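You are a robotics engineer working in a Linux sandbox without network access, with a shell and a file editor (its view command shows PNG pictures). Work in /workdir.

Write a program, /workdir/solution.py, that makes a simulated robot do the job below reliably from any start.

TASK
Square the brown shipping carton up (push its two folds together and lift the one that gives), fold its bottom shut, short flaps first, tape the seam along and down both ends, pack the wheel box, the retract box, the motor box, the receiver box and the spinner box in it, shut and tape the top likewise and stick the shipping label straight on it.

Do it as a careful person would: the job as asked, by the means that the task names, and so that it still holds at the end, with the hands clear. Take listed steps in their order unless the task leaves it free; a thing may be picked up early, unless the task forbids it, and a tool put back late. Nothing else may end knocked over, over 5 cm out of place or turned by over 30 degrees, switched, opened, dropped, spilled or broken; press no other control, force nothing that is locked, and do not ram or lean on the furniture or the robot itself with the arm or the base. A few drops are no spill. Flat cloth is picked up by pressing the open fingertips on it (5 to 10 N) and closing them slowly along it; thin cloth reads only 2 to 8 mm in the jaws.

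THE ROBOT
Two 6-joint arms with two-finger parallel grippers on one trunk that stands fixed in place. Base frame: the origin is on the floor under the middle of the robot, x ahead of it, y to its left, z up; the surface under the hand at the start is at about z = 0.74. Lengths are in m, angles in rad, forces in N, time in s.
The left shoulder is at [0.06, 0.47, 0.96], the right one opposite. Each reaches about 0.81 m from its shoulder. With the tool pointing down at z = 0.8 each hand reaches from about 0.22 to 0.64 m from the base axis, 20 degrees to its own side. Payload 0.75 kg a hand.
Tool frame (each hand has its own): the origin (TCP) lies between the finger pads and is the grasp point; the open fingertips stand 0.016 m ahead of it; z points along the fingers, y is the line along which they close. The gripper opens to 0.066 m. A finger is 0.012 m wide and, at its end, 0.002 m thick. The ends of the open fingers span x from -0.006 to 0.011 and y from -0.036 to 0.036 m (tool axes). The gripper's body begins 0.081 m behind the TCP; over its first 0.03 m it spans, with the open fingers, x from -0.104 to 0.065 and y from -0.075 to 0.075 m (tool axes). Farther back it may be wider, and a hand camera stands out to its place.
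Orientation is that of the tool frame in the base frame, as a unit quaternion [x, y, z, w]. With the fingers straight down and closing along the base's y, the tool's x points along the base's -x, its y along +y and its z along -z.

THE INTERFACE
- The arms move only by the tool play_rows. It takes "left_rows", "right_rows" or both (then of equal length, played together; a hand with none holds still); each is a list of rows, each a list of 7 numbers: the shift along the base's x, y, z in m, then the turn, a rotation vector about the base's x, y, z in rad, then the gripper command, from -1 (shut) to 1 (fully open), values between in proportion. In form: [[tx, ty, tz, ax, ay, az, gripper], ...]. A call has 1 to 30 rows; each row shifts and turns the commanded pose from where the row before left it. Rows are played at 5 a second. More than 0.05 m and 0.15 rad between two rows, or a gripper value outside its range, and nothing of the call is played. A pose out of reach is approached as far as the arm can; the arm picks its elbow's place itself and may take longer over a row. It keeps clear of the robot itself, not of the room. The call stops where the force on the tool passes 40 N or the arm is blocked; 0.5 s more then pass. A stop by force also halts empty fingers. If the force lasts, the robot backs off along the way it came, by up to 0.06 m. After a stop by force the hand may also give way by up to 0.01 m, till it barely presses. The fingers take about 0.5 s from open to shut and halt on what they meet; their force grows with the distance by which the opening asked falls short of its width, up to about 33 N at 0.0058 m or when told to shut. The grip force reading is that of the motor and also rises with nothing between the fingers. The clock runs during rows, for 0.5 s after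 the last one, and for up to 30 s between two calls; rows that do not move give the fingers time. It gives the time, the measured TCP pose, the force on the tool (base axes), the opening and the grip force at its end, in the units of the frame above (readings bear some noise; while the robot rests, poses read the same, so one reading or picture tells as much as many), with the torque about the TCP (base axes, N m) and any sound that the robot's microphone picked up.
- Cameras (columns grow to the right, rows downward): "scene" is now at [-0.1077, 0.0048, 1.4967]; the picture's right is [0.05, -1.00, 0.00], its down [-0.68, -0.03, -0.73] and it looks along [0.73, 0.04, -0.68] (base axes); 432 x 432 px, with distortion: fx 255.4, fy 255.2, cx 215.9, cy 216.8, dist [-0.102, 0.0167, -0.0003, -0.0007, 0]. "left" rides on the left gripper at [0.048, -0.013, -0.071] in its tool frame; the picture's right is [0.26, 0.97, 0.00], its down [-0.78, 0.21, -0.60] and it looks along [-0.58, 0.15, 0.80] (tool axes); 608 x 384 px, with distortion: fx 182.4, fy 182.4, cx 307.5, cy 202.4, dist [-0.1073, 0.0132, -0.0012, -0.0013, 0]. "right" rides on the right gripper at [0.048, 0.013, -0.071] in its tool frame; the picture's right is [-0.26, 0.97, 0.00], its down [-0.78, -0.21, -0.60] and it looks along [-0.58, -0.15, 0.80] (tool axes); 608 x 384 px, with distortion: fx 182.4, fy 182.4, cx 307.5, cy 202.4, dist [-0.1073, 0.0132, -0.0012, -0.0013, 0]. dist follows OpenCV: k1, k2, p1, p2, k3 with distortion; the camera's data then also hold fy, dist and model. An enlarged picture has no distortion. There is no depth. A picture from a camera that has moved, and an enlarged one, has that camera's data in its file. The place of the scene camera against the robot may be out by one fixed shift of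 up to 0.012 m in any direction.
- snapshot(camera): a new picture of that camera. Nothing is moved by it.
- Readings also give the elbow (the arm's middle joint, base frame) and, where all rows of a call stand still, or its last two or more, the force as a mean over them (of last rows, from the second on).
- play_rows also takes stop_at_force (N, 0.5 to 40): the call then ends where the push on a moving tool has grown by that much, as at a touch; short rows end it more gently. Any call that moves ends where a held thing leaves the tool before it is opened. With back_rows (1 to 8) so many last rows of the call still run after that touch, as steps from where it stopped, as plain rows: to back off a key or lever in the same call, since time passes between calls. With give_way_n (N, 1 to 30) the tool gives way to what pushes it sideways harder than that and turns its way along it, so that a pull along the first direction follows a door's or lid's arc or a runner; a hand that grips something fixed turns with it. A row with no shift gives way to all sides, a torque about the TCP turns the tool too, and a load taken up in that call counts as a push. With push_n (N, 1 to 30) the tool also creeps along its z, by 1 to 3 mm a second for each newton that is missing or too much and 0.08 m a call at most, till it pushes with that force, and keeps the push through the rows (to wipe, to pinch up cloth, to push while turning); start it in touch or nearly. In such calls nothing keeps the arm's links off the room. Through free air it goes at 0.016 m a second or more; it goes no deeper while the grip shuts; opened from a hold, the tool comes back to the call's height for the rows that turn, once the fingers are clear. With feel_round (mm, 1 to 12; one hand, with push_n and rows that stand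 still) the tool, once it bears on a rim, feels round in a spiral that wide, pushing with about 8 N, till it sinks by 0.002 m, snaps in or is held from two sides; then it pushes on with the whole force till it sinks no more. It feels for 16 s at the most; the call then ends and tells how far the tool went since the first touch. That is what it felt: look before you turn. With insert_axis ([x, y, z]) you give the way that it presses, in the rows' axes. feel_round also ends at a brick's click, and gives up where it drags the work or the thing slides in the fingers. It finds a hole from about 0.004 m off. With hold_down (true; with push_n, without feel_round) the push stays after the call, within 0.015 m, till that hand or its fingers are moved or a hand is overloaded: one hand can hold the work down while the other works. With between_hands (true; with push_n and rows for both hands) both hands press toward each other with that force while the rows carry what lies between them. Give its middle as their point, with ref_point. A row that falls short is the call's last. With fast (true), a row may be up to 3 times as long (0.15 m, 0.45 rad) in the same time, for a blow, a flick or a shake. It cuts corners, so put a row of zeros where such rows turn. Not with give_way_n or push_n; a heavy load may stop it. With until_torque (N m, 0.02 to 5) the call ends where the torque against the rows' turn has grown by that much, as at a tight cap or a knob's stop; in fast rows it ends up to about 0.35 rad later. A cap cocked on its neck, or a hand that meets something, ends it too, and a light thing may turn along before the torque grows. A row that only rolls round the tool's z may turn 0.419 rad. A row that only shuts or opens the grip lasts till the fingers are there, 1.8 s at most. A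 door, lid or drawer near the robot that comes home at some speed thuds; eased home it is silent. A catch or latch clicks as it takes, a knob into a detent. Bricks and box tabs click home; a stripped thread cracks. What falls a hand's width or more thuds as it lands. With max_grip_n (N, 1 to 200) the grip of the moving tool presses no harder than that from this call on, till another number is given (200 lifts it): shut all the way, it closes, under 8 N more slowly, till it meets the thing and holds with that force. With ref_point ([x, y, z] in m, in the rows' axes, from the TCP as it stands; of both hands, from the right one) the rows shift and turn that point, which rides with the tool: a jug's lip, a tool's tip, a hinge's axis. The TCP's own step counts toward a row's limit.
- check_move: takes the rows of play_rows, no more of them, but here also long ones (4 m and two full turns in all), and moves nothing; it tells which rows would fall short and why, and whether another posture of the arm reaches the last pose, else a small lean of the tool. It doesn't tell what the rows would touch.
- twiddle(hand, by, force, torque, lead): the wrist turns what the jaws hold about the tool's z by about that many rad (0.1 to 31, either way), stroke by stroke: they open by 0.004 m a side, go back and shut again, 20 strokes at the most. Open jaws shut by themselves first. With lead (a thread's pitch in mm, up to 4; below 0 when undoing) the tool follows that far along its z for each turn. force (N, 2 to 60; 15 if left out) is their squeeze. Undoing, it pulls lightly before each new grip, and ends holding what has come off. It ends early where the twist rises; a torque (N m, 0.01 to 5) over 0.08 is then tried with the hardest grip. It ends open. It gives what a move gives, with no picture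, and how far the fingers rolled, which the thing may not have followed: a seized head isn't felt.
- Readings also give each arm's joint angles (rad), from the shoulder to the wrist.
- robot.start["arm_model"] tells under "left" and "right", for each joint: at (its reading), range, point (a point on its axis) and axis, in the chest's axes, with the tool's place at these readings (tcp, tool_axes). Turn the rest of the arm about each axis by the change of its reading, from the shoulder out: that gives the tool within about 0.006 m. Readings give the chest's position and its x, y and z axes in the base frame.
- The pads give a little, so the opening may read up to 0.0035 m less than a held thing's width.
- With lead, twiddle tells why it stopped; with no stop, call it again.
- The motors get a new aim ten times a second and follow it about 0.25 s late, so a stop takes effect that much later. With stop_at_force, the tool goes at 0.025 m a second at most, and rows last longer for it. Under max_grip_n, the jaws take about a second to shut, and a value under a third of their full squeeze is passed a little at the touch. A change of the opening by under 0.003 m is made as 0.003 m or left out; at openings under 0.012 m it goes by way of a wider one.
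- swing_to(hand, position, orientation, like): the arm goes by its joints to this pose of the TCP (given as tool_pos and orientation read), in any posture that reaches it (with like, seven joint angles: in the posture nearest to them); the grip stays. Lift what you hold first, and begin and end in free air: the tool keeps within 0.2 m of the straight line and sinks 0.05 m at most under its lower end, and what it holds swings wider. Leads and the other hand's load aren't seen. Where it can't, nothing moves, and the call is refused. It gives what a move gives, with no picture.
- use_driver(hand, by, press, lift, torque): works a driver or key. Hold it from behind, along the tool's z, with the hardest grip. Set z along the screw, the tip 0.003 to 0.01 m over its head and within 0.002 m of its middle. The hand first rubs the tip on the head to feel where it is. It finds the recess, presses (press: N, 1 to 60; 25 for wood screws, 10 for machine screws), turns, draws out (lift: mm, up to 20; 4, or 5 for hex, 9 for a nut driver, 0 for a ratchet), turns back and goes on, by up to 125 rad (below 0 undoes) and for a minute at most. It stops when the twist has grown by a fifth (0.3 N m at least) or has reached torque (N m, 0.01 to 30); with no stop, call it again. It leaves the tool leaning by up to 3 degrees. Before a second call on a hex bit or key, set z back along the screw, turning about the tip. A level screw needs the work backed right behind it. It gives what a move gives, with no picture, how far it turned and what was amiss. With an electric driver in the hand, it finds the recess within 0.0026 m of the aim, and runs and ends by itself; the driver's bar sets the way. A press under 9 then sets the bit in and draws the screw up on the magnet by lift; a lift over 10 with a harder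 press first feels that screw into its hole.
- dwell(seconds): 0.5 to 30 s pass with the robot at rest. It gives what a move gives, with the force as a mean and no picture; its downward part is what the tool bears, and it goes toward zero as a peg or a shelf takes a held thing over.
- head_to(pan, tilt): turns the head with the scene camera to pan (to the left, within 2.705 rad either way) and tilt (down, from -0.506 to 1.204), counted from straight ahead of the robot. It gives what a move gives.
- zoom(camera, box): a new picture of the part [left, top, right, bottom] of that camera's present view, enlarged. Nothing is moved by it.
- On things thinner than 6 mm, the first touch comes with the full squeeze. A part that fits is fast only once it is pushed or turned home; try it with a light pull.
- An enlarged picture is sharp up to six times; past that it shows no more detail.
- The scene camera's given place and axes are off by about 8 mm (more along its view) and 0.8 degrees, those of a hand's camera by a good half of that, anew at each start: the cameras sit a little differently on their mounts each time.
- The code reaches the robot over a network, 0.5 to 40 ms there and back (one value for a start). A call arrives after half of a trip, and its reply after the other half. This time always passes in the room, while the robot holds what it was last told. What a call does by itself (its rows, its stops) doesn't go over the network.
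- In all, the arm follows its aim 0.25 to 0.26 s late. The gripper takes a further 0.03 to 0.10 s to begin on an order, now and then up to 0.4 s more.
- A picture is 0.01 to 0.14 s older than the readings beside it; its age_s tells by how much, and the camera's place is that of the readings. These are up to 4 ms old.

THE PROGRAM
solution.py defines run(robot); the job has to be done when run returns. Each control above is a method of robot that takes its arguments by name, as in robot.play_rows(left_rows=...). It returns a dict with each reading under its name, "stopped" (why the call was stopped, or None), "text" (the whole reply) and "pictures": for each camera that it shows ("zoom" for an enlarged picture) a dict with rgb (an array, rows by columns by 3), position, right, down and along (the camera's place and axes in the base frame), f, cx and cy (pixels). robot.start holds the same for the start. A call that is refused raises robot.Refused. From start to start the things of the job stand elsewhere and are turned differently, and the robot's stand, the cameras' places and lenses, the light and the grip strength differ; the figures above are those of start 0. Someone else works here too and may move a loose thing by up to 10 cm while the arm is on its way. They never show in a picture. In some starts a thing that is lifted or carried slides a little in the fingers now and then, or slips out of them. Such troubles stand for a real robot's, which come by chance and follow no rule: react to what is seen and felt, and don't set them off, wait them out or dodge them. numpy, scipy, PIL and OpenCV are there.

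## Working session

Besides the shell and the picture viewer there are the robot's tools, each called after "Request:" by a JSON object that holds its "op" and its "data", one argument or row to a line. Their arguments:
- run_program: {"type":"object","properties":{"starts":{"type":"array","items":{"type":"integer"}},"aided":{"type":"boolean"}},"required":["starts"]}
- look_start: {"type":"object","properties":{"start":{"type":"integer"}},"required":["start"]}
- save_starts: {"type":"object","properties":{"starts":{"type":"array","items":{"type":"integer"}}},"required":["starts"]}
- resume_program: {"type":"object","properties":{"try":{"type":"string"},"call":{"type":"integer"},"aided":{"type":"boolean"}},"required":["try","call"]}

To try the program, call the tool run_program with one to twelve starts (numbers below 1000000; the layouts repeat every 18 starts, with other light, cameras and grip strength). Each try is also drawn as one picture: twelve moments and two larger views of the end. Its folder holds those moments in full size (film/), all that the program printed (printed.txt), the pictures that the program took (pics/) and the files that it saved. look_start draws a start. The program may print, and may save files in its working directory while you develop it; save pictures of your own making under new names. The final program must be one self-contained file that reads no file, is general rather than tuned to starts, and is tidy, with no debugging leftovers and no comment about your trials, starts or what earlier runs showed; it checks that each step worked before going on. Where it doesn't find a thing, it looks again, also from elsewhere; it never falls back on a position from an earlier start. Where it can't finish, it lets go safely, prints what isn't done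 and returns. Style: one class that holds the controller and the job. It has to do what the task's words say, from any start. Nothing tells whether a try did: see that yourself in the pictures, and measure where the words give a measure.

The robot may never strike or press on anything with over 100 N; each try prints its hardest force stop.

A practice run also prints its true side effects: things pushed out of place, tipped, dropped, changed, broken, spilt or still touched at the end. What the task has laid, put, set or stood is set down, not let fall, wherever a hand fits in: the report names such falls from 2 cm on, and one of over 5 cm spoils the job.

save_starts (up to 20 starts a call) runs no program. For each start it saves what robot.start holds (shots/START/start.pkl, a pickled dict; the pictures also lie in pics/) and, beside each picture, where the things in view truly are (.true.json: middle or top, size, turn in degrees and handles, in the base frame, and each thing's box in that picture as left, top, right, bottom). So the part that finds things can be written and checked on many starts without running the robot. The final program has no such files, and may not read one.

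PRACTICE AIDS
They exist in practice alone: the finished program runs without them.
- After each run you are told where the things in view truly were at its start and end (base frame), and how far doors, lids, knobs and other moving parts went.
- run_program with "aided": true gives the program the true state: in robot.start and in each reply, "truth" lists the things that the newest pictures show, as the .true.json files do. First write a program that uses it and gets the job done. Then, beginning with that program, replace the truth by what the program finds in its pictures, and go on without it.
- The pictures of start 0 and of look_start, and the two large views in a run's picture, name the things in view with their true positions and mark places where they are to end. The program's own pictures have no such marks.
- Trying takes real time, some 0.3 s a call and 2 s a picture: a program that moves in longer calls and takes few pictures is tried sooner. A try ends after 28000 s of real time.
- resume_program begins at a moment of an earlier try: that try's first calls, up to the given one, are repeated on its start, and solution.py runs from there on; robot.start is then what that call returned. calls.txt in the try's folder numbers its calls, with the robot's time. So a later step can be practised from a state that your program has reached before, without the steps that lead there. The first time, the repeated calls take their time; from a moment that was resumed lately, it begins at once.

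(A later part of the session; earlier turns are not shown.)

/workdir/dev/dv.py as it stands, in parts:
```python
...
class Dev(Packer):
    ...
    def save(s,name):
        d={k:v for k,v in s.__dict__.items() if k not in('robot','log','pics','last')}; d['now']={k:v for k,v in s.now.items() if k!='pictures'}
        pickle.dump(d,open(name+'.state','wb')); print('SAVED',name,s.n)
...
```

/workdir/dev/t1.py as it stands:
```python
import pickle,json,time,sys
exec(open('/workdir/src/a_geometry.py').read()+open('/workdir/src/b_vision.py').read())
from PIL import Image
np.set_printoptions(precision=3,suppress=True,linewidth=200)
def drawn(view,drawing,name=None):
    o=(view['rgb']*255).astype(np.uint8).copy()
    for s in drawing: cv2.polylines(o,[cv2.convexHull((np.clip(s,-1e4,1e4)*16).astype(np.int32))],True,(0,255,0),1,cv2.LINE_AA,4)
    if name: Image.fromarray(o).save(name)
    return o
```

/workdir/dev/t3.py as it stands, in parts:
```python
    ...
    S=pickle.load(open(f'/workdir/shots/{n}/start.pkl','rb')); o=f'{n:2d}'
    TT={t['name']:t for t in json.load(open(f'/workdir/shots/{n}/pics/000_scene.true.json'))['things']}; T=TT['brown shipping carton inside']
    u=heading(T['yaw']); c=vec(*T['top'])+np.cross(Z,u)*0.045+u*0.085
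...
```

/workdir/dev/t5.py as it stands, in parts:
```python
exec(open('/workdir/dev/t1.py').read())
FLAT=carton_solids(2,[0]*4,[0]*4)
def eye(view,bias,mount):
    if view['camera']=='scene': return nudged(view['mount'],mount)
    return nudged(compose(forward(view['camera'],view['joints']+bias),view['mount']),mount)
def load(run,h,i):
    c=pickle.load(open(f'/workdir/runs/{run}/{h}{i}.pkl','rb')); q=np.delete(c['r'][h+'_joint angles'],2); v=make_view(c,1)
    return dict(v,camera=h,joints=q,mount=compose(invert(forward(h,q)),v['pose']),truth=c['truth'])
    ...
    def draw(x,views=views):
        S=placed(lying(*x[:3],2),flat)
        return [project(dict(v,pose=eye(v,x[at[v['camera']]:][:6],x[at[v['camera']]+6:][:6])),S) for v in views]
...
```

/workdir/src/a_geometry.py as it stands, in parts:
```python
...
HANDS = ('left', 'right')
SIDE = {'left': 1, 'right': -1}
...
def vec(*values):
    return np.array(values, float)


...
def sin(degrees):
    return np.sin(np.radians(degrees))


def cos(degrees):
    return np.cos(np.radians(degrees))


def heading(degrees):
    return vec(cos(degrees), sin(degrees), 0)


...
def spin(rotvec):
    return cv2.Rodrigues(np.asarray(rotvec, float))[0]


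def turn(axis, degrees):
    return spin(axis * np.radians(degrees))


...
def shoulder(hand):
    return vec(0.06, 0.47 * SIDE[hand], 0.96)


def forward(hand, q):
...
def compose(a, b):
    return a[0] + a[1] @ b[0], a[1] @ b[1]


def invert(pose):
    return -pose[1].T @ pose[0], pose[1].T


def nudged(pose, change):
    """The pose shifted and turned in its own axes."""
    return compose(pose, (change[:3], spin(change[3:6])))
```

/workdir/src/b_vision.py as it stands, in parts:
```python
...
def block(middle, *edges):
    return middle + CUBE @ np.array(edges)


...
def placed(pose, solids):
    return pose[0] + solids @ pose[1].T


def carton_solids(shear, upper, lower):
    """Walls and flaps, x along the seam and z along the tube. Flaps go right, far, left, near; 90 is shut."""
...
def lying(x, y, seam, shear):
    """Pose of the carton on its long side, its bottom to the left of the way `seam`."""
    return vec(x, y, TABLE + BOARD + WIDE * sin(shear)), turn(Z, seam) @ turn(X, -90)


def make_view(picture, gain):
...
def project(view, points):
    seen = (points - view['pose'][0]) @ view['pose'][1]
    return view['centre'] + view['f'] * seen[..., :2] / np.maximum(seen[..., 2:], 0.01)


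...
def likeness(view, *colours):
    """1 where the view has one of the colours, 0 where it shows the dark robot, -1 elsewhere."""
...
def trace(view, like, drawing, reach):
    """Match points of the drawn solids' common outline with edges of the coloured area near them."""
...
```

```bash
cd /workdir; cat > dev/t6.py <<'E'
__name__='x'; exec(open('/workdir/dev/t5.py').read())
T={t['name']:t for t in json.load(open('/workdir/shots/5/pics/000_scene.true.json'))['things']}['brown shipping carton inside']; u=heading(T['yaw']); c=vec(*T['top'])+np.cross(Z,u)*0.045+u*0.085; tr=vec(c[0],c[1],T['yaw']+180)
print(tr)
S=placed(lying(*tr,2),FLAT)
for h in HANDS:
  data=[]
  for k,run in enumerate(('007_start5','007_start23')):
    V=[load(run,h,i) for i in range(16)]; b={'left':vec(-7,14,-22,-3,35,25),'right':vec(-21,3,-13,50,32,-77)}[h]/1e3
    for i,v in enumerate(V):
        like=likeness(v,'carton'); p0=eye(v,b,np.zeros(6)); draw=lambda x:[project(dict(v,pose=nudged(p0,x)),S)]
        sp=np.r_[[0.01]*3,[0.03]*3]; x,q=fit(draw,np.zeros(6),np.zeros(6),sp,[v],[like],(10,5,3,2))
        tr_=trace(v,like,draw(x)[0],2)[0]; data.append((k,v,tr_,q))
  def gaps(pose,v,t_):
      d=project(dict(v,pose=pose),S); k,i,j,t,n,e=t_; return ((d[k,i]*(1-t)+d[k,j]*t-e)*n).sum(1)
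  def fk2(q,geo):
      s=-SIDE[h]; P=nudged((shoulder(h),np.eye(3)),geo[0]); 
      for g,a,o,x in zip(geo[1:],(Z*s,Y,Y,Z*s,Y,Z*s),(0*Z,vec(0.0596,0,0.3),Z*0.2,Z*0.1,Z*0.07,Z*0.13),q):
          P=compose(P,(0*Z,spin(a*x))); P=nudged(compose(P,(o,np.eye(3))),g)
      return P
  def gravity(q):
      o=[]; s=-SIDE[h]; P=(shoulder(h),np.eye(3)); L=[]
      for a,off,x in zip((Z*s,Y,Y,Z*s,Y,Z*s),(0*Z,vec(0.0596,0,0.3),Z*0.2,Z*0.1,Z*0.07,Z*0.13),q):
          P=compose(P,(0*Z,spin(a*x))); L.append((P[0],P[1]@a,P[1])); P=compose(P,(off,np.eye(3)))
      t=np.zeros(6)
      for i,m,c in [(1,0.79,(0.02,0,0.227)),(2,0.32,(0,0,0.105)),(3,0.41,(0,0,0.05)),(4,0.115,(-0.01,0,0.047)),(5,0.85,(-0.018,0,0.035))]:
          c=L[i][0]+L[i][2]@vec(*c)
          for j in range(i+1): t[j]+=np.cross(c-L[j][0],[0,0,-9.81*m])@L[j][1]
      return t
  G={id(v):gravity(v['joints']) for _,v,_,_ in data}
  for name,n,sd in(('off',0,1),('g',6,0.02),('sg',6,0.02),('lin',6,0.03),('sin',12,0.02),('sin2',12,0.02),('geo',42,0.004)):
    def pose(x,k,v):
        q=v['joints']; e=x[18:]; dq=x[:6]+{'g':lambda:e*G[id(v)],'sg':lambda:e*np.tanh(G[id(v)]/0.03),'lin':lambda:e*(q-vec(0.5,0.2,1.6,0.2,1.2,0)),'sin':lambda:e[:6]*np.sin(q)+e[6:]*np.cos(q),'sin2':lambda:e[:6]*np.sin(2*q)+e[6:]*np.cos(2*q)}.get(name,lambda:0)()
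        P=fk2(q+dq,e.reshape(7,6)) if name=='geo' else forward(h,q+dq)
        return nudged(compose(P,v['mount']),x[6+6*k:][:6])
    sp=np.r_[[0.05]*6,[0.003]*3,[0.006]*3,[0.003]*3,[0.006]*3,[sd]*n]
    r=least_squares(lambda x:np.r_[np.concatenate([gaps(pose(x,k,v),v,t) for k,v,t,_ in data]),3*x/sp],np.r_[b,np.zeros(12+n)],x_scale=sp,max_nfev=5)
    print(h[0],name,round(r.fun.std(),2),(np.r_[r.x[:6],r.x[18:]]*1e3).round().astype(int))
    if name=='off': print('   ',np.array([gaps(pose(r.x,k,v),v,t).std() for k,v,t,_ in data[:16]]).round(1),np.array([d[3] for d in data[:16]]).round(2))
E
python3 dev/t6.py
```

```text
[ 0.435  0.02  90.   ]
l off 1.21 [ -8  12 -17  -3  31  26]
    [0.9 1.2 0.7 0.7 0.9 1.2 3.2 0.8 1.  0.4 0.9 0.7 1.  0.8 0.7 1.1] [1.   0.99 0.96 1.   1.   0.99 1.   1.   0.96 1.   1.   1.   1.   0.96 0.99 1.  ]
l g 1.11 [ -8  20  -2  -4  32  28   0   0  -5 -12   2  -9]
l sg 1.16 [ -6  12 -16  -5  31  29   0   2  -3  -2   1  -3]
l lin 1.09 [ -5  29 -26  -3  29  27  -5   8   7  13   8  -2]
l sin 0.9 [-12  29  10  -7   8  29  -2  -2 -31   5  20  -4   9 -12  -3   2   6  -6]
l sin2 0.85 [-13  33 -23   0  29  26   6   2 -11   4  -7  -2   4 -14   1  -5  -6  -1]
l geo 1.0 [ -4  26 -17  -1  14  26   8  -2  -2  -4   1   0  -9   0  -2   0   0   0   1   0   0   2   0   3  -7   0   0   8   1   0   2   0   0  -4   0   0   4   0   0   2   0   0  -1  -1   0  -1   5   0]
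r off 0.89 [-21   5 -13  47  34 -77]
    [0.7 0.6 0.7 1.5 0.8 0.6 0.5 1.3 0.7 0.8 1.  0.6 0.6 0.4 0.7 0.7] [1.   1.   1.   0.96 1.   0.99 0.99 1.   1.   1.   1.   0.97 1.   0.98 1.   1.  ]
r g 0.88 [-21   1 -14  47  33 -77   0   0   1   4   4 -21]
r sg 0.87 [-21   6 -12  46  33 -77   0   1  -2  -1   0  -3]
r lin 0.86 [-21  10 -17  47  34 -79  -6  -2  -3  -2  -6  -1]
r sin 0.85 [-36  10 -16  59  28 -80   5  -1  -1  -3   4  -1  15   0   1 -12   4   2]
r sin2 0.85 [-27   9 -16  51  32 -79   5   0   0  -2   2   0   4   0   0  -4  -1   2]
r geo 0.73 [-11   3 -16  46  34 -67   4  -3  -2   6   4   0   1  -1  -2   1   0   0   0  -1   0  -3   0   0   2  -1   0  -1   0   0  -1   1   0  -1   0   0   3   1  -1  -3   0   0   2   1  -1   0  -1   0]
```

```bash
cd /workdir; cat > dev/t7.py <<'E'
__name__='x'; exec(open('/workdir/dev/t5.py').read())
ims=[]
for h in HANDS:
    V=[load('007_start5',h,i) for i in range(16)]; m=np.percentile([v['rgb'] for v in V],85,axis=0); v=V[0]
    o=(np.clip(m*1.6,0,1)**0.7*255).astype(np.uint8); o=cv2.resize(o,None,fx=3,fy=3,interpolation=cv2.INTER_CUBIC)
    for sy in(-1,1):
        for x in(-0.006,0.011):
            for y in(0.033,0.036):
                u=project(dict(v,pose=v['mount']),vec(x,y*sy,0.016)); cv2.circle(o,tuple(((u+0.5)*3).astype(int)),2,(255,0,0) if x<0 else (0,255,0),-1)
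    ims.append(o[500:1152,560:1300]); print(np.round(v['mount'][0],4))
Image.fromarray(np.hstack(ims)).save('/workdir/view/a.png')
E
python3 dev/t7.py
```

```text
[ 0.048 -0.013 -0.07 ]
[ 0.046  0.014 -0.071]
```

View /workdir/view/a.png

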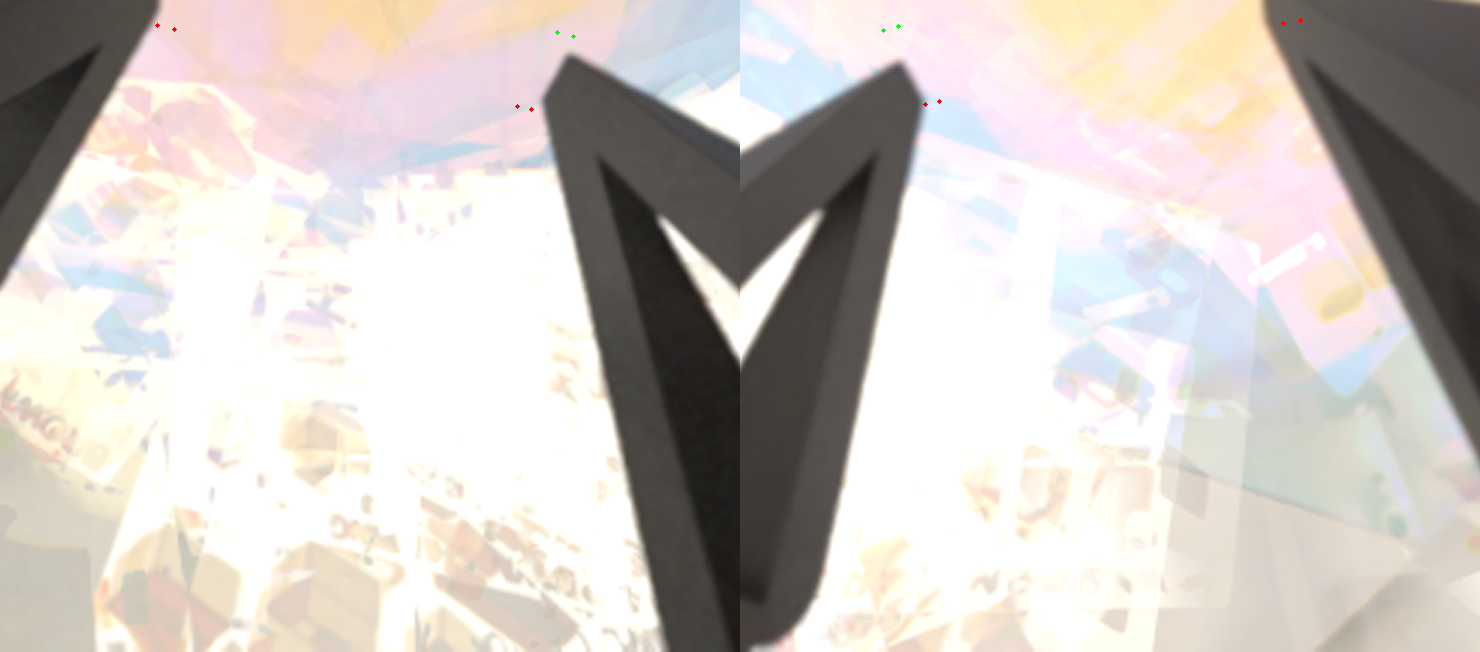

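```bash
cd /workdir; cat > dev/t7.py <<'E'
__name__='x'; exec(open('/workdir/dev/t5.py').read())
ims=[]
def fingers(a,b,c,t=0.035,z=-0.012):
    return np.array([[[x,y*k,zz] for xs,ys,zz in(((-0.006,0.006),(0.033,t),0.016),((a,b),(0.033,c),z)) for x in xs for y in ys] for k in(-1,1)])
def comp(V):
    v=dict(V[0],rgb=np.percentile([v['rgb'] for v in V],85,axis=0).astype('f4')); return v,np.where(v['rgb'].max(2)<0.3,1,-1).astype('f4')
D=[comp([load(run,h,i) for i in range(9)]) for run in('007_start5','007_start23') for h in HANDS]
for n in range(18):
    S=pickle.load(open(f'/workdir/shots/{n}/start.pkl','rb'))
    for h in HANDS:
        v=make_view(S['pictures'][h],1); q=np.delete(S[h+'_joint angles'],2); D.append(comp([dict(v,mount=compose(invert(forward(h,q)),v['pose']))]))
O=[]
for k,(v,like) in enumerate(D):
    draw=lambda x:[project(dict(v,pose=(v['mount'][0]+x[:3],v['mount'][1])),fingers(*x[3:]))]
    g=vec(0,0,0,-0.009,0.012,0.042); sp=np.r_[[0.005]*3,[0.005]*3]
    x,q=fit(draw,g,g,sp,[v],[like],(12,6,3,2)); O.append(x)
    if k<4: print((x*1e3).round(1),q); ims.append(cv2.resize(drawn(v,draw(x)[0])[130:290,190:430],None,fx=2.5,fy=2.5))
O=np.array(O[4:])*1e3; print(np.median(O[::2],0),np.median(O[1::2],0),O.std(0))
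Image.fromarray(np.hstack(ims[:2])).save('/workdir/view/a.png')
E
python3 dev/t7.py
```

```text
[-5.4  1.3  8.1 -7.9 12.3 46.1] 0.6590909090909091
[ 0.9  2.2  1.4 -9.1 12.2 44.6] 0.6578947368421053
[-1.2 -4.  -0.4 -9.3 12.9 43.4] 0.6486486486486487
[-0.8 -0.3  2.3 -8.6 12.  45.4] 0.6623376623376623
[-3.21   1.527  0.02  -8.758 12.971 42.416] [-2.835 -0.427  2.13  -8.77  12.265 44.071] [3.511 2.69  3.216 1.698 0.545 1.627]
```

```bash
cd /workdir; cat > dev/t8.py <<'E'
exec(open('/workdir/dev/t1.py').read())
ims=[]
for n in range(18):
    TT={t['name']:t for t in json.load(open(f'/workdir/shots/{n}/pics/000_scene.true.json'))['things']}
    o=np.full((250,400,3),255,np.uint8); px=lambda P:np.round(np.stack([(0.6-P[...,1])*333,(0.9-P[...,0])*333],-1)*16).astype(np.int32)
    def poly(P,c,w=1): cv2.polylines(o,[cv2.convexHull(px(P.reshape(-1,3)))],True,c,w,cv2.LINE_AA,4)
    T=TT['brown shipping carton inside']; u=heading(T['yaw']); c=vec(*T['top'])+np.cross(Z,u)*0.045+u*0.085
    F=carton_solids(2,[0]*4,[0]*4); poly(placed(lying(c[0],c[1],T['yaw']+180,2),F),(160,100,30),2); poly(placed(lying(0.41,0.02,90,2),F),(0,200,200))
    poly(placed((vec(0.365,0.06,0),turn(Z,41.5)),carton_solids(90,[0]*4,[0]*4)),(200,0,200))
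    for k,t in TT.items():
        if 'carton' in k and 'sheet' not in k or 'size' not in t: continue
        c=vec(*t.get('centre',t.get('top'))); col={'whe':(220,180,0),'ret':(120,120,120),'mot':(0,0,255),'rec':(0,160,0),'spi':(255,0,0)}.get(k[:3],(0,0,0))
        poly(block(c,*(turn(Z,t.get('yaw',0))*t['size']).T),col)
    cv2.circle(o,tuple(px(shoulder('right'))//16),200,(200,200,200)); cv2.putText(o,str(n),(5,20),0,0.6,(0,0,0)); cv2.rectangle(o,(0,0),(399,249),(0,0,0)); ims.append(o)
Image.fromarray(np.vstack([np.hstack((ims+ims)[i:i+4]) for i in range(0,18,4)])).save('/workdir/view/a.png'); print([k for k in TT if 'carton' not in k])
E
python3 dev/t8.py
```

```text
['wheel box', 'retract box', 'motor box', 'receiver box', 'spinner box', 'shipping label', 'red tape gun']
```

View /workdir/view/a.png

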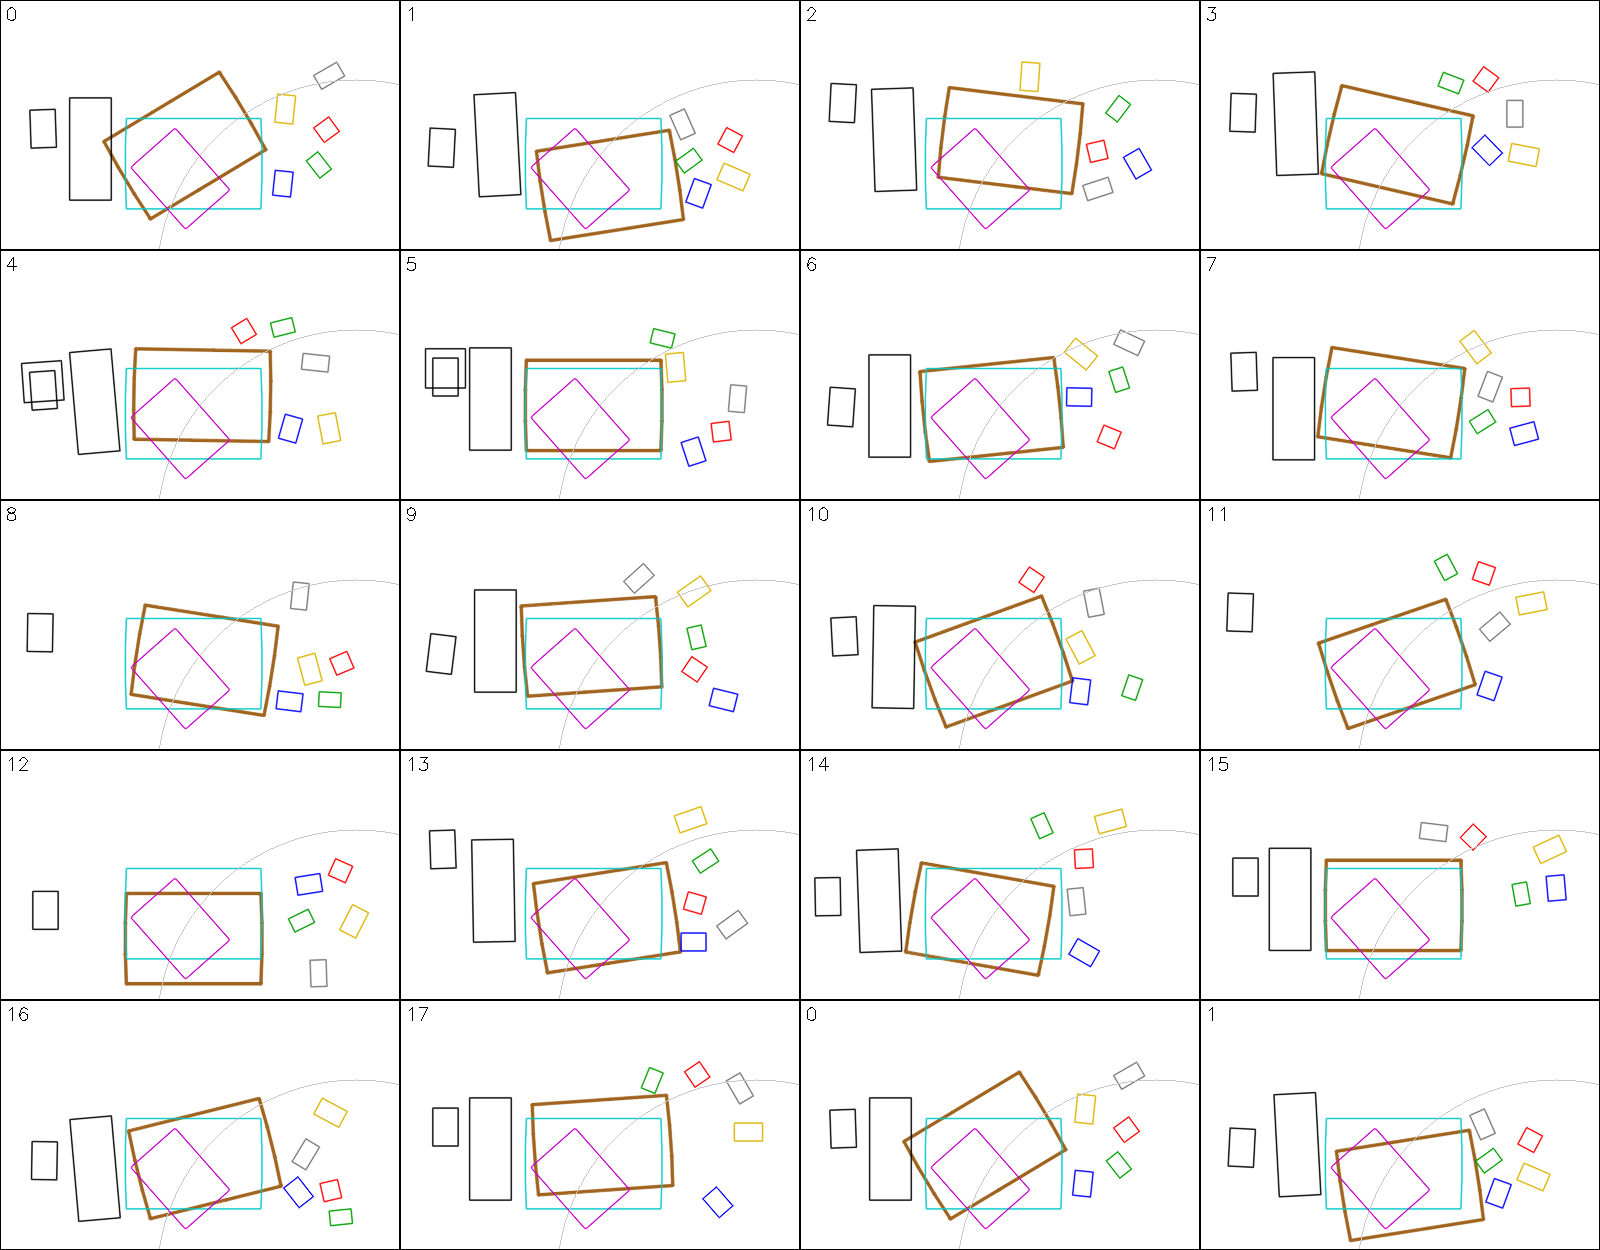

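```bash
cd /workdir; grep -l "135" dev/e1[1-4].py; sed -n 1,40p dev/e12.py | cut -c1-220; ls runs | tr '\n' ' '; cat runs/016_start5/printed.txt | grep -v '^ *$' | cut -c1-200 | head -40
```

```text
dev/e11.py
dev/e12.py
def main(robot):
    s=Ctl(robot); s.grip['left']=s.grip['right']=-1; s.ncall=62; a=0.06
    def hands(c,ae,ph,z,lean=0):
        e,u=hv(ae),hv(ae+ph); n=hv(ae+ph+90); d=0.12*e+(0.085-a)*u-0.002*n
        return dict(left=tip(c-d+Z*z,tool(-u*lean,x=-u)),right=tip(c+d+Z*z,tool(u*lean*0,x=-u)))
    if 'dry' in os.getcwd(): jmove(s,**hands(A(0.39,0.03,0),-90,90,0.98))
    s.cmd=hands(A(0.39,0.03,0),-90,90,0.98)
    c=A(0.39,0.05,0); psi=35; d=hv(psi); w=np.cross(Z,d)
    for t in (0.33,0.66,1): s.move(**hands(A(0.39,0.03,0)*(1-t)+c*t,-90+(psi-90)*t,90,0.985))
    s.move(**hands(c,psi-180,90,0.975)); s.setgrip(3,left=0.3,right=0.3); s.show('turned'); T=flaps(s,'',True)
    s.move(**hands(c,psi-180,90,1.025,20)); s.grip['left']=s.grip['right']=-1
    if 'inside' in T and 'dry' not in os.getcwd(): c=A(T['inside']['top'])*A(1,1,0); d=hv(T['inside']['yaw']+180); w=np.cross(Z,d)
    s.v=dict(c=c,d=d)
    sp=lambda al,**k: shortpose(c,d,0.9227,al,**k); lp=lambda al,**k: longpose(c,d,0.9267,al,**k)
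    jmove(s,**sp(0,r=0.105,off=0.025)); s.move(**sp(0,off=0.02)); s.settle(*SH,tol=0.003); s.show('pre'); s.save('pre_short')
    arc(s,sp,0,135); flaps(s,'135',True); arc(s,sp,135,40,off=0.015); s.move(**sp(0,r=0.105,off=0.02)); flaps(s,'rel')
    jmove(s,**lp(0,r=0.105,off=0.03)); s.move(**lp(0,off=0.02)); s.settle(*SH,tol=0.003); s.save('pre_long'); flaps(s,'',True)
    for a0,a1 in ((0,20),(20,40),(40,60),(60,80),(80,100)):
        arc(s,lp,a0,a1); s.show(a1); flaps(s)
        if a1 in (40,100): look(s,'scene',c+Z*0.9,0.5,f'a{a1}'); s.pic('scene')
    s.save('long')
002_start0 003_start0 004_start5 005_start5 006_start5 007_start23 007_start5 008_start5 009_start5 010_start5 011_start5 012_start23 012_start41 012_start5 013_start23 013_start5 014_start5 015_start5 016_start5 017_start5 018_start5 019_start5 020_start5 021_start5 022_start5 023_start5 024_start0 024_start5 025_start5 026_start5 027_start5 028_start5 029_start5 030_start5 031_start5 032_start5 033_start5 034_start23 034_start41 034_start5 034_start59 035_start5 036_start5 037_start5    : kbf=0 ktf=0 kw=150(460,-117,830) lbf=0 ltf=0 lw=30(460,77,788) rbf=-0 rw=30(460,-165,784) fw(460,30,742) yaw -90.0 tilt 0
Traceback (most recent call last):
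  File "solution.py", line 225, in run
    print(ik('right',edge,R0)[0],ik('right',A(0.43,-0.03,1.0),Rh)[0])
                                 ~~~~~~~~~~~~~~~~~~~~~~~~~~~~~~~~^^^
IndexError: list index out of range
```

```bash
cd /workdir; cat runs/017_start5/printed.txt | grep -v '^ *$' | cut -c1-190 | head -40; grep -n "ph\b" dev/e11.py | head; cat runs/018_start5/printed.txt | grep -v '^ *$' | cut -c1-150 | head -12; grep -n -A6 "def shortpose" dev/*.py | head -12
```

```text
   : kbf=0 ktf=0 kw=150(460,-117,830) ltf=0 lw=30(460,77,788) rbf=-0 rtf=-0 rw=30(460,-165,784) fw(460,30,742) yaw -90.0 tilt 0
[ 1.2242  0.4899  2.1478 -2.0912  0.6936  1.3459] [ 0.7654  0.5747  0.9899  0.3238  1.2795 -0.8523]
  <30 play_rows> right hand out of reach, approached as far as the arm can: row 1 (row 1: the arm would meet the robot's body; short by 0.004 m and 0.017 rad)
  <31 play_rows> right hand out of reach, approached as far as the arm can: row 1 (row 1: the arm would meet the robot's body; short by 0.004 m and 0.017 rad)
  <32 play_rows> right hand out of reach, approached as far as the arm can: row 1 (row 1: the arm would meet the robot's body; short by 0.004 m and 0.017 rad)
[32] pre | l p 462,245,945 e 3,-4,-9 r -0,1,0 F 3,-1,-4 g 0 | r p 301,-76,846 e 4,-2,0 r -0,0,0 F -1,-3,4 g 46
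[34] grip | l p 462,245,946 e 3,-4,-9 r -0,1,0 F 2,-1,-4 g 0 | r p 341,-75,859 e 4,-2,-7 r -1,0,1 F 0,3,-5 g 4
   : kbf=-16 kw=168(454,-123,812) fbf=0 lbf=0 lw=12(459,80,792) rbf=-0 rw=12(448,-161,791) fw(452,42,771) yaw -92.0 tilt 13
[37] hang | l p 462,245,946 e 3,-4,-8 r -0,1,0 F 3,-1,-2 g 0 | r p 435,-17,1020 e 6,0,-5 r -1,0,-0 F -7,-8,-3 g 3
   : kbf=-7 kw=158(451,-65,898) fbf=0 lbf=0 ltf=-1 lw=22(423,134,883) rbf=-0 rw=22(416,-107,892) fw(388,93,878) yaw -91.0 tilt 78
[39] down | l p 462,245,946 e 3,-4,-8 r -0,1,0 F 2,-1,-2 g 0 | r p 443,-20,1002 e 13,-3,7 r 0,-1,-1 F -1,-4,7 g 2
   : kbf=-0 kw=160(443,-64,876) fbf=0 lbf=0 ltf=-2 lw=20(416,137,876) rbf=-0 rw=20(411,-104,876) fw(383,97,876) yaw -90.0 tilt 90
   stands: kbf=-3 kw=151(470,-54,876) fbf=0 lbf=0 ltf=-1 lw=29(431,142,876) rbf=-0 rtf=1 rw=29(425,-100,876) fw(386,96,876) yaw -91.0 tilt 90
SAVED stands 46
[52] grip2 | l p 417,166,991 e -2,2,0 r 0,-0,1 F 9,-7,1 g 2 | r p 433,-124,992 e -2,-2,1 r -0,0,-0 F 11,10,1 g 2
   : kbf=-3 kw=150(469,-54,878) fbf=-0 lbf=0 ltf=-1 lw=30(433,142,877) rbf=1 rtf=1 rw=30(421,-100,878) fw(385,96,877) yaw -92.0 tilt 89
[54] ph60 | l p 364,163,998 e -5,-1,2 r 1,-0,-1 F 7,-9,1 g 2 | r p 411,-106,995 e 0,-2,-1 r 0,1,-1 F 9,10,-1 g 2
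   : kbf=-3 kw=121(462,-15,882) fbf=-0 lbf=-0 ltf=-1 lw=59(389,151,883) rbf=0 rtf=1 rw=59(386,-92,882) fw(313,74,883) yaw -90.0 tilt 90
[55] ph90 | l p 356,150,1006 e -9,-2,10 r 1,-1,-1 F -6,5,-3 g 2 | r p 413,-95,1007 e -2,-3,11 r 1,1,-1 F -2,-2,-1 g 3
   : kbf=-3 kw=92(472,25,893) fbf=-0 lbf=0 ltf=-1 lw=88(385,150,891) rbf=-3 rtf=1 rw=88(385,-94,893) fw(298,31,891) yaw -90.0 tilt 89
[56] ph120 | l p 358,137,1006 e -10,-3,10 r 2,-0,-2 F -5,3,-3 g 2 | r p 410,-79,1007 e -3,0,11 r 1,2,-1 F -8,-9,-5 g 3
   : kbf=-3 kw=62(462,68,893) fbf=-0 lbf=1 ltf=-1 lw=118(385,150,892) rbf=-3 rtf=1 rw=118(384,-93,893) fw(307,-11,891) yaw -90.0 tilt 89
[57] ph140 | l p 360,127,1007 e -13,-6,11 r 2,0,-3 F -7,4,-3 g 2 | r p 405,-73,1006 e -2,-1,10 r 0,2,-2 F -8,-8,-5 g 3
   : kbf=-3 kw=45(444,87,894) fbf=-0 lbf=1 ltf=-1 lw=135(381,148,893) rbf=-3 rtf=1 rw=135(385,-95,893) fw(321,-34,892) yaw -90.0 tilt 89
[58] ph150 | l p 360,123,1006 e -16,-7,10 r 2,1,-4 F -9,6,-4 g 4 | r p 408,-75,1006 e 4,-5,10 r -0,2,-3 F -5,-8,-4 g 5
   : kbf=-3 kw=45(445,85,893) fbf=-0 lbf=3 ltf=-1 lw=135(380,144,892) rbf=-2 rtf=1 rw=135(389,-98,893) fw(324,-39,891) yaw -88.0 tilt 89
[59] ph160 | l p 361,119,1005 e -18,-8,9 r 3,1,-6 F -10,4,-3 g 6 | r p 410,-76,1006 e 9,-9,10 r -1,2,-5 F 4,1,0 g 7
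   : kbf=-3 kw=45(446,82,893) fbf=-0 lbf=4 ltf=-1 lw=135(381,141,891) rbf=-1 rtf=1 rw=135(393,-101,893) fw(328,-43,891) yaw -88.0 tilt 89
[61] ph120 | l p 360,137,998 e -7,-3,2 r 3,0,-0 F 6,-10,0 g 2 | r p 410,-77,994 e -3,3,-2 r -0,3,0 F 4,6,-2 g 2
   : kbf=-3 kw=61(458,72,880) fbf=-0 lbf=1 lw=119(382,152,883) rbf=-1 rtf=1 rw=119(382,-91,881) fw(306,-11,883) yaw -90.0 tilt 91
[62] ph90 | l p 360,150,999 e -5,-2,3 r 2,-1,0 F 6,-8,0 g 2 | r p 411,-90,994 e -4,2,-2 r 0,3,0 F 11,13,2 g 2
   : kbf=-3 kw=89(470,31,881) fbf=-0 lbf=1 lw=91(385,153,884) rbf=-1 rtf=1 rw=91(382,-91,881) fw(296,31,884) yaw -91.0 tilt 91
   rel: kbf=-3 kw=90(469,34,876) fbf=-0 lbf=0 lw=90(382,156,876) rbf=-0 rtf=1 rw=90(382,-88,876) fw(295,34,876) yaw -90.0 tilt 90
Traceback (most recent call last):
  File "solution.py", line 244, in run
    s.setgrip(3,left=0.5,right=0.5); pan(s,'rel'); s.move(**hands(c1,-90,90,1.06)); jmove(s,right=(A(0.35,-0.25,1.08),DOWN),left=(A(0.35,0.27,1.08),DOWN))
[69] pre | l p 383,187,994 e 1,0,-1 r -0,0,0 F 1,-0,2 g 0 | r p 381,-118,996 e -1,1,1 r 0,-0,-0 F -1,-1,0 g 0
   0: kbf=-3 fbf=-0 lbf=0 ltf=-1 lw=90 rbf=-0 in(382,34,921) yaw -90.0
SAVED pre_short 70
[71] 45 | l p 391,141,976 e 9,14,-4 r 1,0,2 F -4,10,1 g 0 | r p 391,-72,982 e 9,-13,2 r -0,-0,-1 F -5,-10,1 g 0
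   : kbf=-3 fbf=-0 lbf=36 ltf=-1 lw=90 rbf=32 in(381,34,921) yaw -90.0
   rel: kbf=-3 fbf=-0 lbf=15 ltf=-1 lw=88 rbf=13 in(378,35,921) yaw -90.0
[73] 90 | l p 389,113,942 e 7,6,3 r -0,-0,1 F 1,3,7 g 0 | r p 391,-45,948 e 9,-6,9 r 1,-1,-1 F 2,-4,6 g 0
   : kbf=-3 fbf=-0 lbf=89 ltf=-1 lw=89 rbf=80 in(383,34,921) yaw -90.0
   rel: kbf=-3 fbf=-0 lbf=44 ltf=-1 lw=89 rbf=39 in(376,35,921) yaw -90.0
[76] 110 | l p 387,110,922 e 5,1,3 r -0,-0,0 F 1,1,7 g 0 | r p 386,-43,928 e 4,-2,10 r 1,-1,-1 F 1,-0,6 g 0
   : kbf=-3 fbf=-0 lbf=113 ltf=-1 lw=89 rbf=105 in(381,34,921) yaw -90.0
   rel: kbf=-3 fbf=-0 lbf=57 ltf=-1 lw=88 rbf=52 in(376,36,921) yaw -90.0
```

```bash
cd /workdir; grep -rn -A7 "def shortpose" runs/02[0-5]*/ dev/ --include=*.py | head -12 | cut -c1-250; cat dev/e16.py dev/e17.py | cut -c1-230 | head -40; ls runs/025_start5; grep -n -B1 -A14 "^GRIP\|def armpts" dev/base.py | cut -c1-220
```

```text
runs/020_start5/solution.py:244:def shortpose(c,d,zh,al,r=0.06,off=0.004):
runs/020_start5/solution.py-245-    o={}; w=np.cross(Z,d); a=np.radians(al)
runs/020_start5/solution.py-246-    for h,k in (('left',1),('right',-1)):
runs/020_start5/solution.py-247-        e=d*k; R=tool(e*(12 if k>0 else 20)+w*k*np.interp(al,[0,70],[18 if k>0 else 8,0]),x=-e)
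runs/020_start5/solution.py-248-        o[h]=tip(c+e*(0.12-r*np.sin(a)+off*np.cos(a))+Z*(zh+r*np.cos(a)+off*np.sin(a)),R,(0.008,0,0.016))
runs/020_start5/solution.py-249-    return o
runs/020_start5/solution.py-250-def longpose(c,d,zh,al,r=0.057,off=0.004):
runs/020_start5/solution.py-251-    o={}; w=np.cross(Z,d); a=np.radians(al)
def main(robot):
    s=Ctl(robot); s.ncall=108; s.grip={'left':-1,'right':-1}
    c0=A(0.373,0.038,0); c=A(0.39,0.05,0); psi=35
    if DRY: s.cmd={h:s.pose(h) for h in SH}
    s.move(**{h:(s.cmd[h][0]+Z*0.07+A(0,-SG[h]*0.05,0),None) for h in SH})
    def hold(c,psi,z):
        d=hv(psi); w=np.cross(Z,d); return tip(c+w*0.087+Z*z,tool(d*10,x=-d))
    s.grip['left']=0.2
    jmove(s,right=(A(0.33,-0.25,1.08),DOWN),left=hold(c0,90,1.04)); s.settle('left',tol=0.003); s.move(left=hold(c0,90,0.982)); s.setgrip(3,left=-1)
    s.move(left=hold(c0,90,1.025))
    for t in (0.33,0.66,1): s.move(left=hold(c0*(1-t)+c*t,90+(psi-90)*t,1.025))
    s.move(v=0.012,left=hold(c,psi,0.982)); s.setgrip(3,left=0.2); s.move(left=hold(c,psi,1.06)); T=flaps(s,'turned',True)
    d=hv(psi)
    if not DRY: c=A(T['inside']['top'])*A(1,1,0); d=hv(T['inside']['yaw']+180)
    s.v=dict(c=c,d=d); s.grip['left']=-1; s.grip['right']=-1; w=np.cross(Z,d)
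    lp=lambda al,**k: longpose(c,d,0.9267,al,**k)
    jmove(s,**lp(0,r=0.115,off=0.035)); s.move(**lp(0,off=0.025)); s.settle(*SH,tol=0.003); s.save('pre_long'); flaps(s,'',True)
    for a0,a1 in ((0,30),(30,60),(60,90),(90,110)):
        arc(s,lp,a0,a1); s.show(a1); flaps(s)
        if a1 in (110,): look(s,'scene',c+Z*0.9,0.5,f'a{a1}'); s.pic('scene')
    arc(s,lp,110,30,off=0.015); s.move(**lp(20,r=0.12,off=0.04)); flaps(s,'rel',True); look(s,'scene',c+Z*0.9,0.5,'rel')
    s.save('long')
def main(robot):
    s=Base(robot); aim={h:s.pose(h) for h in SH}; q0={h:best_q(h,*aim[h],s.q(h)) for h in SH}; log=[]
    print([np.round((fk(h,s.q(h))[0]-s.pose(h)[0])*1e3,1) for h in SH])
    def go(qa,tag):
        rows={}
        for h in SH:
            p,R=fk(h,qa[h])[:2]; rows[h+'_rows']=s.rows(h,[(p,R)]); s.cmd[h]=(p,R)
        s.call('play_rows',**rows)
        log.append((tag,{h:(qa[h],s.q(h),jac(h,s.q(h)).T@np.r_[s.r[h+'_contact_force'],s.r[h+'_wrist_torque']],s.pose(h)[0]) for h in SH}))
    for j in range(6):
        for k in (1,2,3,4,3,2,1,0,-1,-2,-3,-4,-3,-2,-1,0):
            d=np.zeros(6); d[j]=k*0.012; go({h:q0[h]+d for h in SH},(j,k))
    pickle.dump(log,open('id.pkl','wb'))
a.pkl
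a.png
calls.txt
film
film.png
log2.pkl
long.state
pics
printed.txt
rel.pkl
rel.png
solution.py
237-    g=[np.linspace(a,b,max(2,int((b-a)/step)+1)) for a,b in (x,y,z)]; P=np.stack(np.meshgrid(*g,indexing='ij'),-1).reshape(-1,3); return P
238:GRIP=np.vstack([boxpts((-0.025,0.025),(-0.075,0.075),(-0.111,-0.081)),boxpts((-0.104,-0.06),(-0.022,0.022),(-0.13,-0.085)),boxpts((0.03,0.065),(-0.03,0.03),(-0.095,-0.06)),boxpts((-0.032,0.032),(-0.032,0.032),(-0.22,
239:def armpts(h,q,gap=0.0):
240-    p,R,el,w=fk(h,q); F=np.vstack([boxpts((-0.006-k*0.2,0.011+k*0.2),(sg*gap/2-0.003-k*0.3*(sg<0),sg*gap/2+0.003+k*0.3*(sg>0)),(0.016-k,0.0161-k)) for sg in(-1,1) for k in np.arange(0,0.1,0.015)])
241-    u=unit(el-w); a=unit(np.cross(u,Z)); b=np.cross(u,a)
242-    C=np.array([w+u*t+0.03*(a*np.cos(f)+b*np.sin(f)) for t in np.arange(0,0.31,0.02) for f in np.arange(8)*np.pi/4])
243-    return np.vstack([p+np.vstack([GRIP,F])@R.T,C])
```

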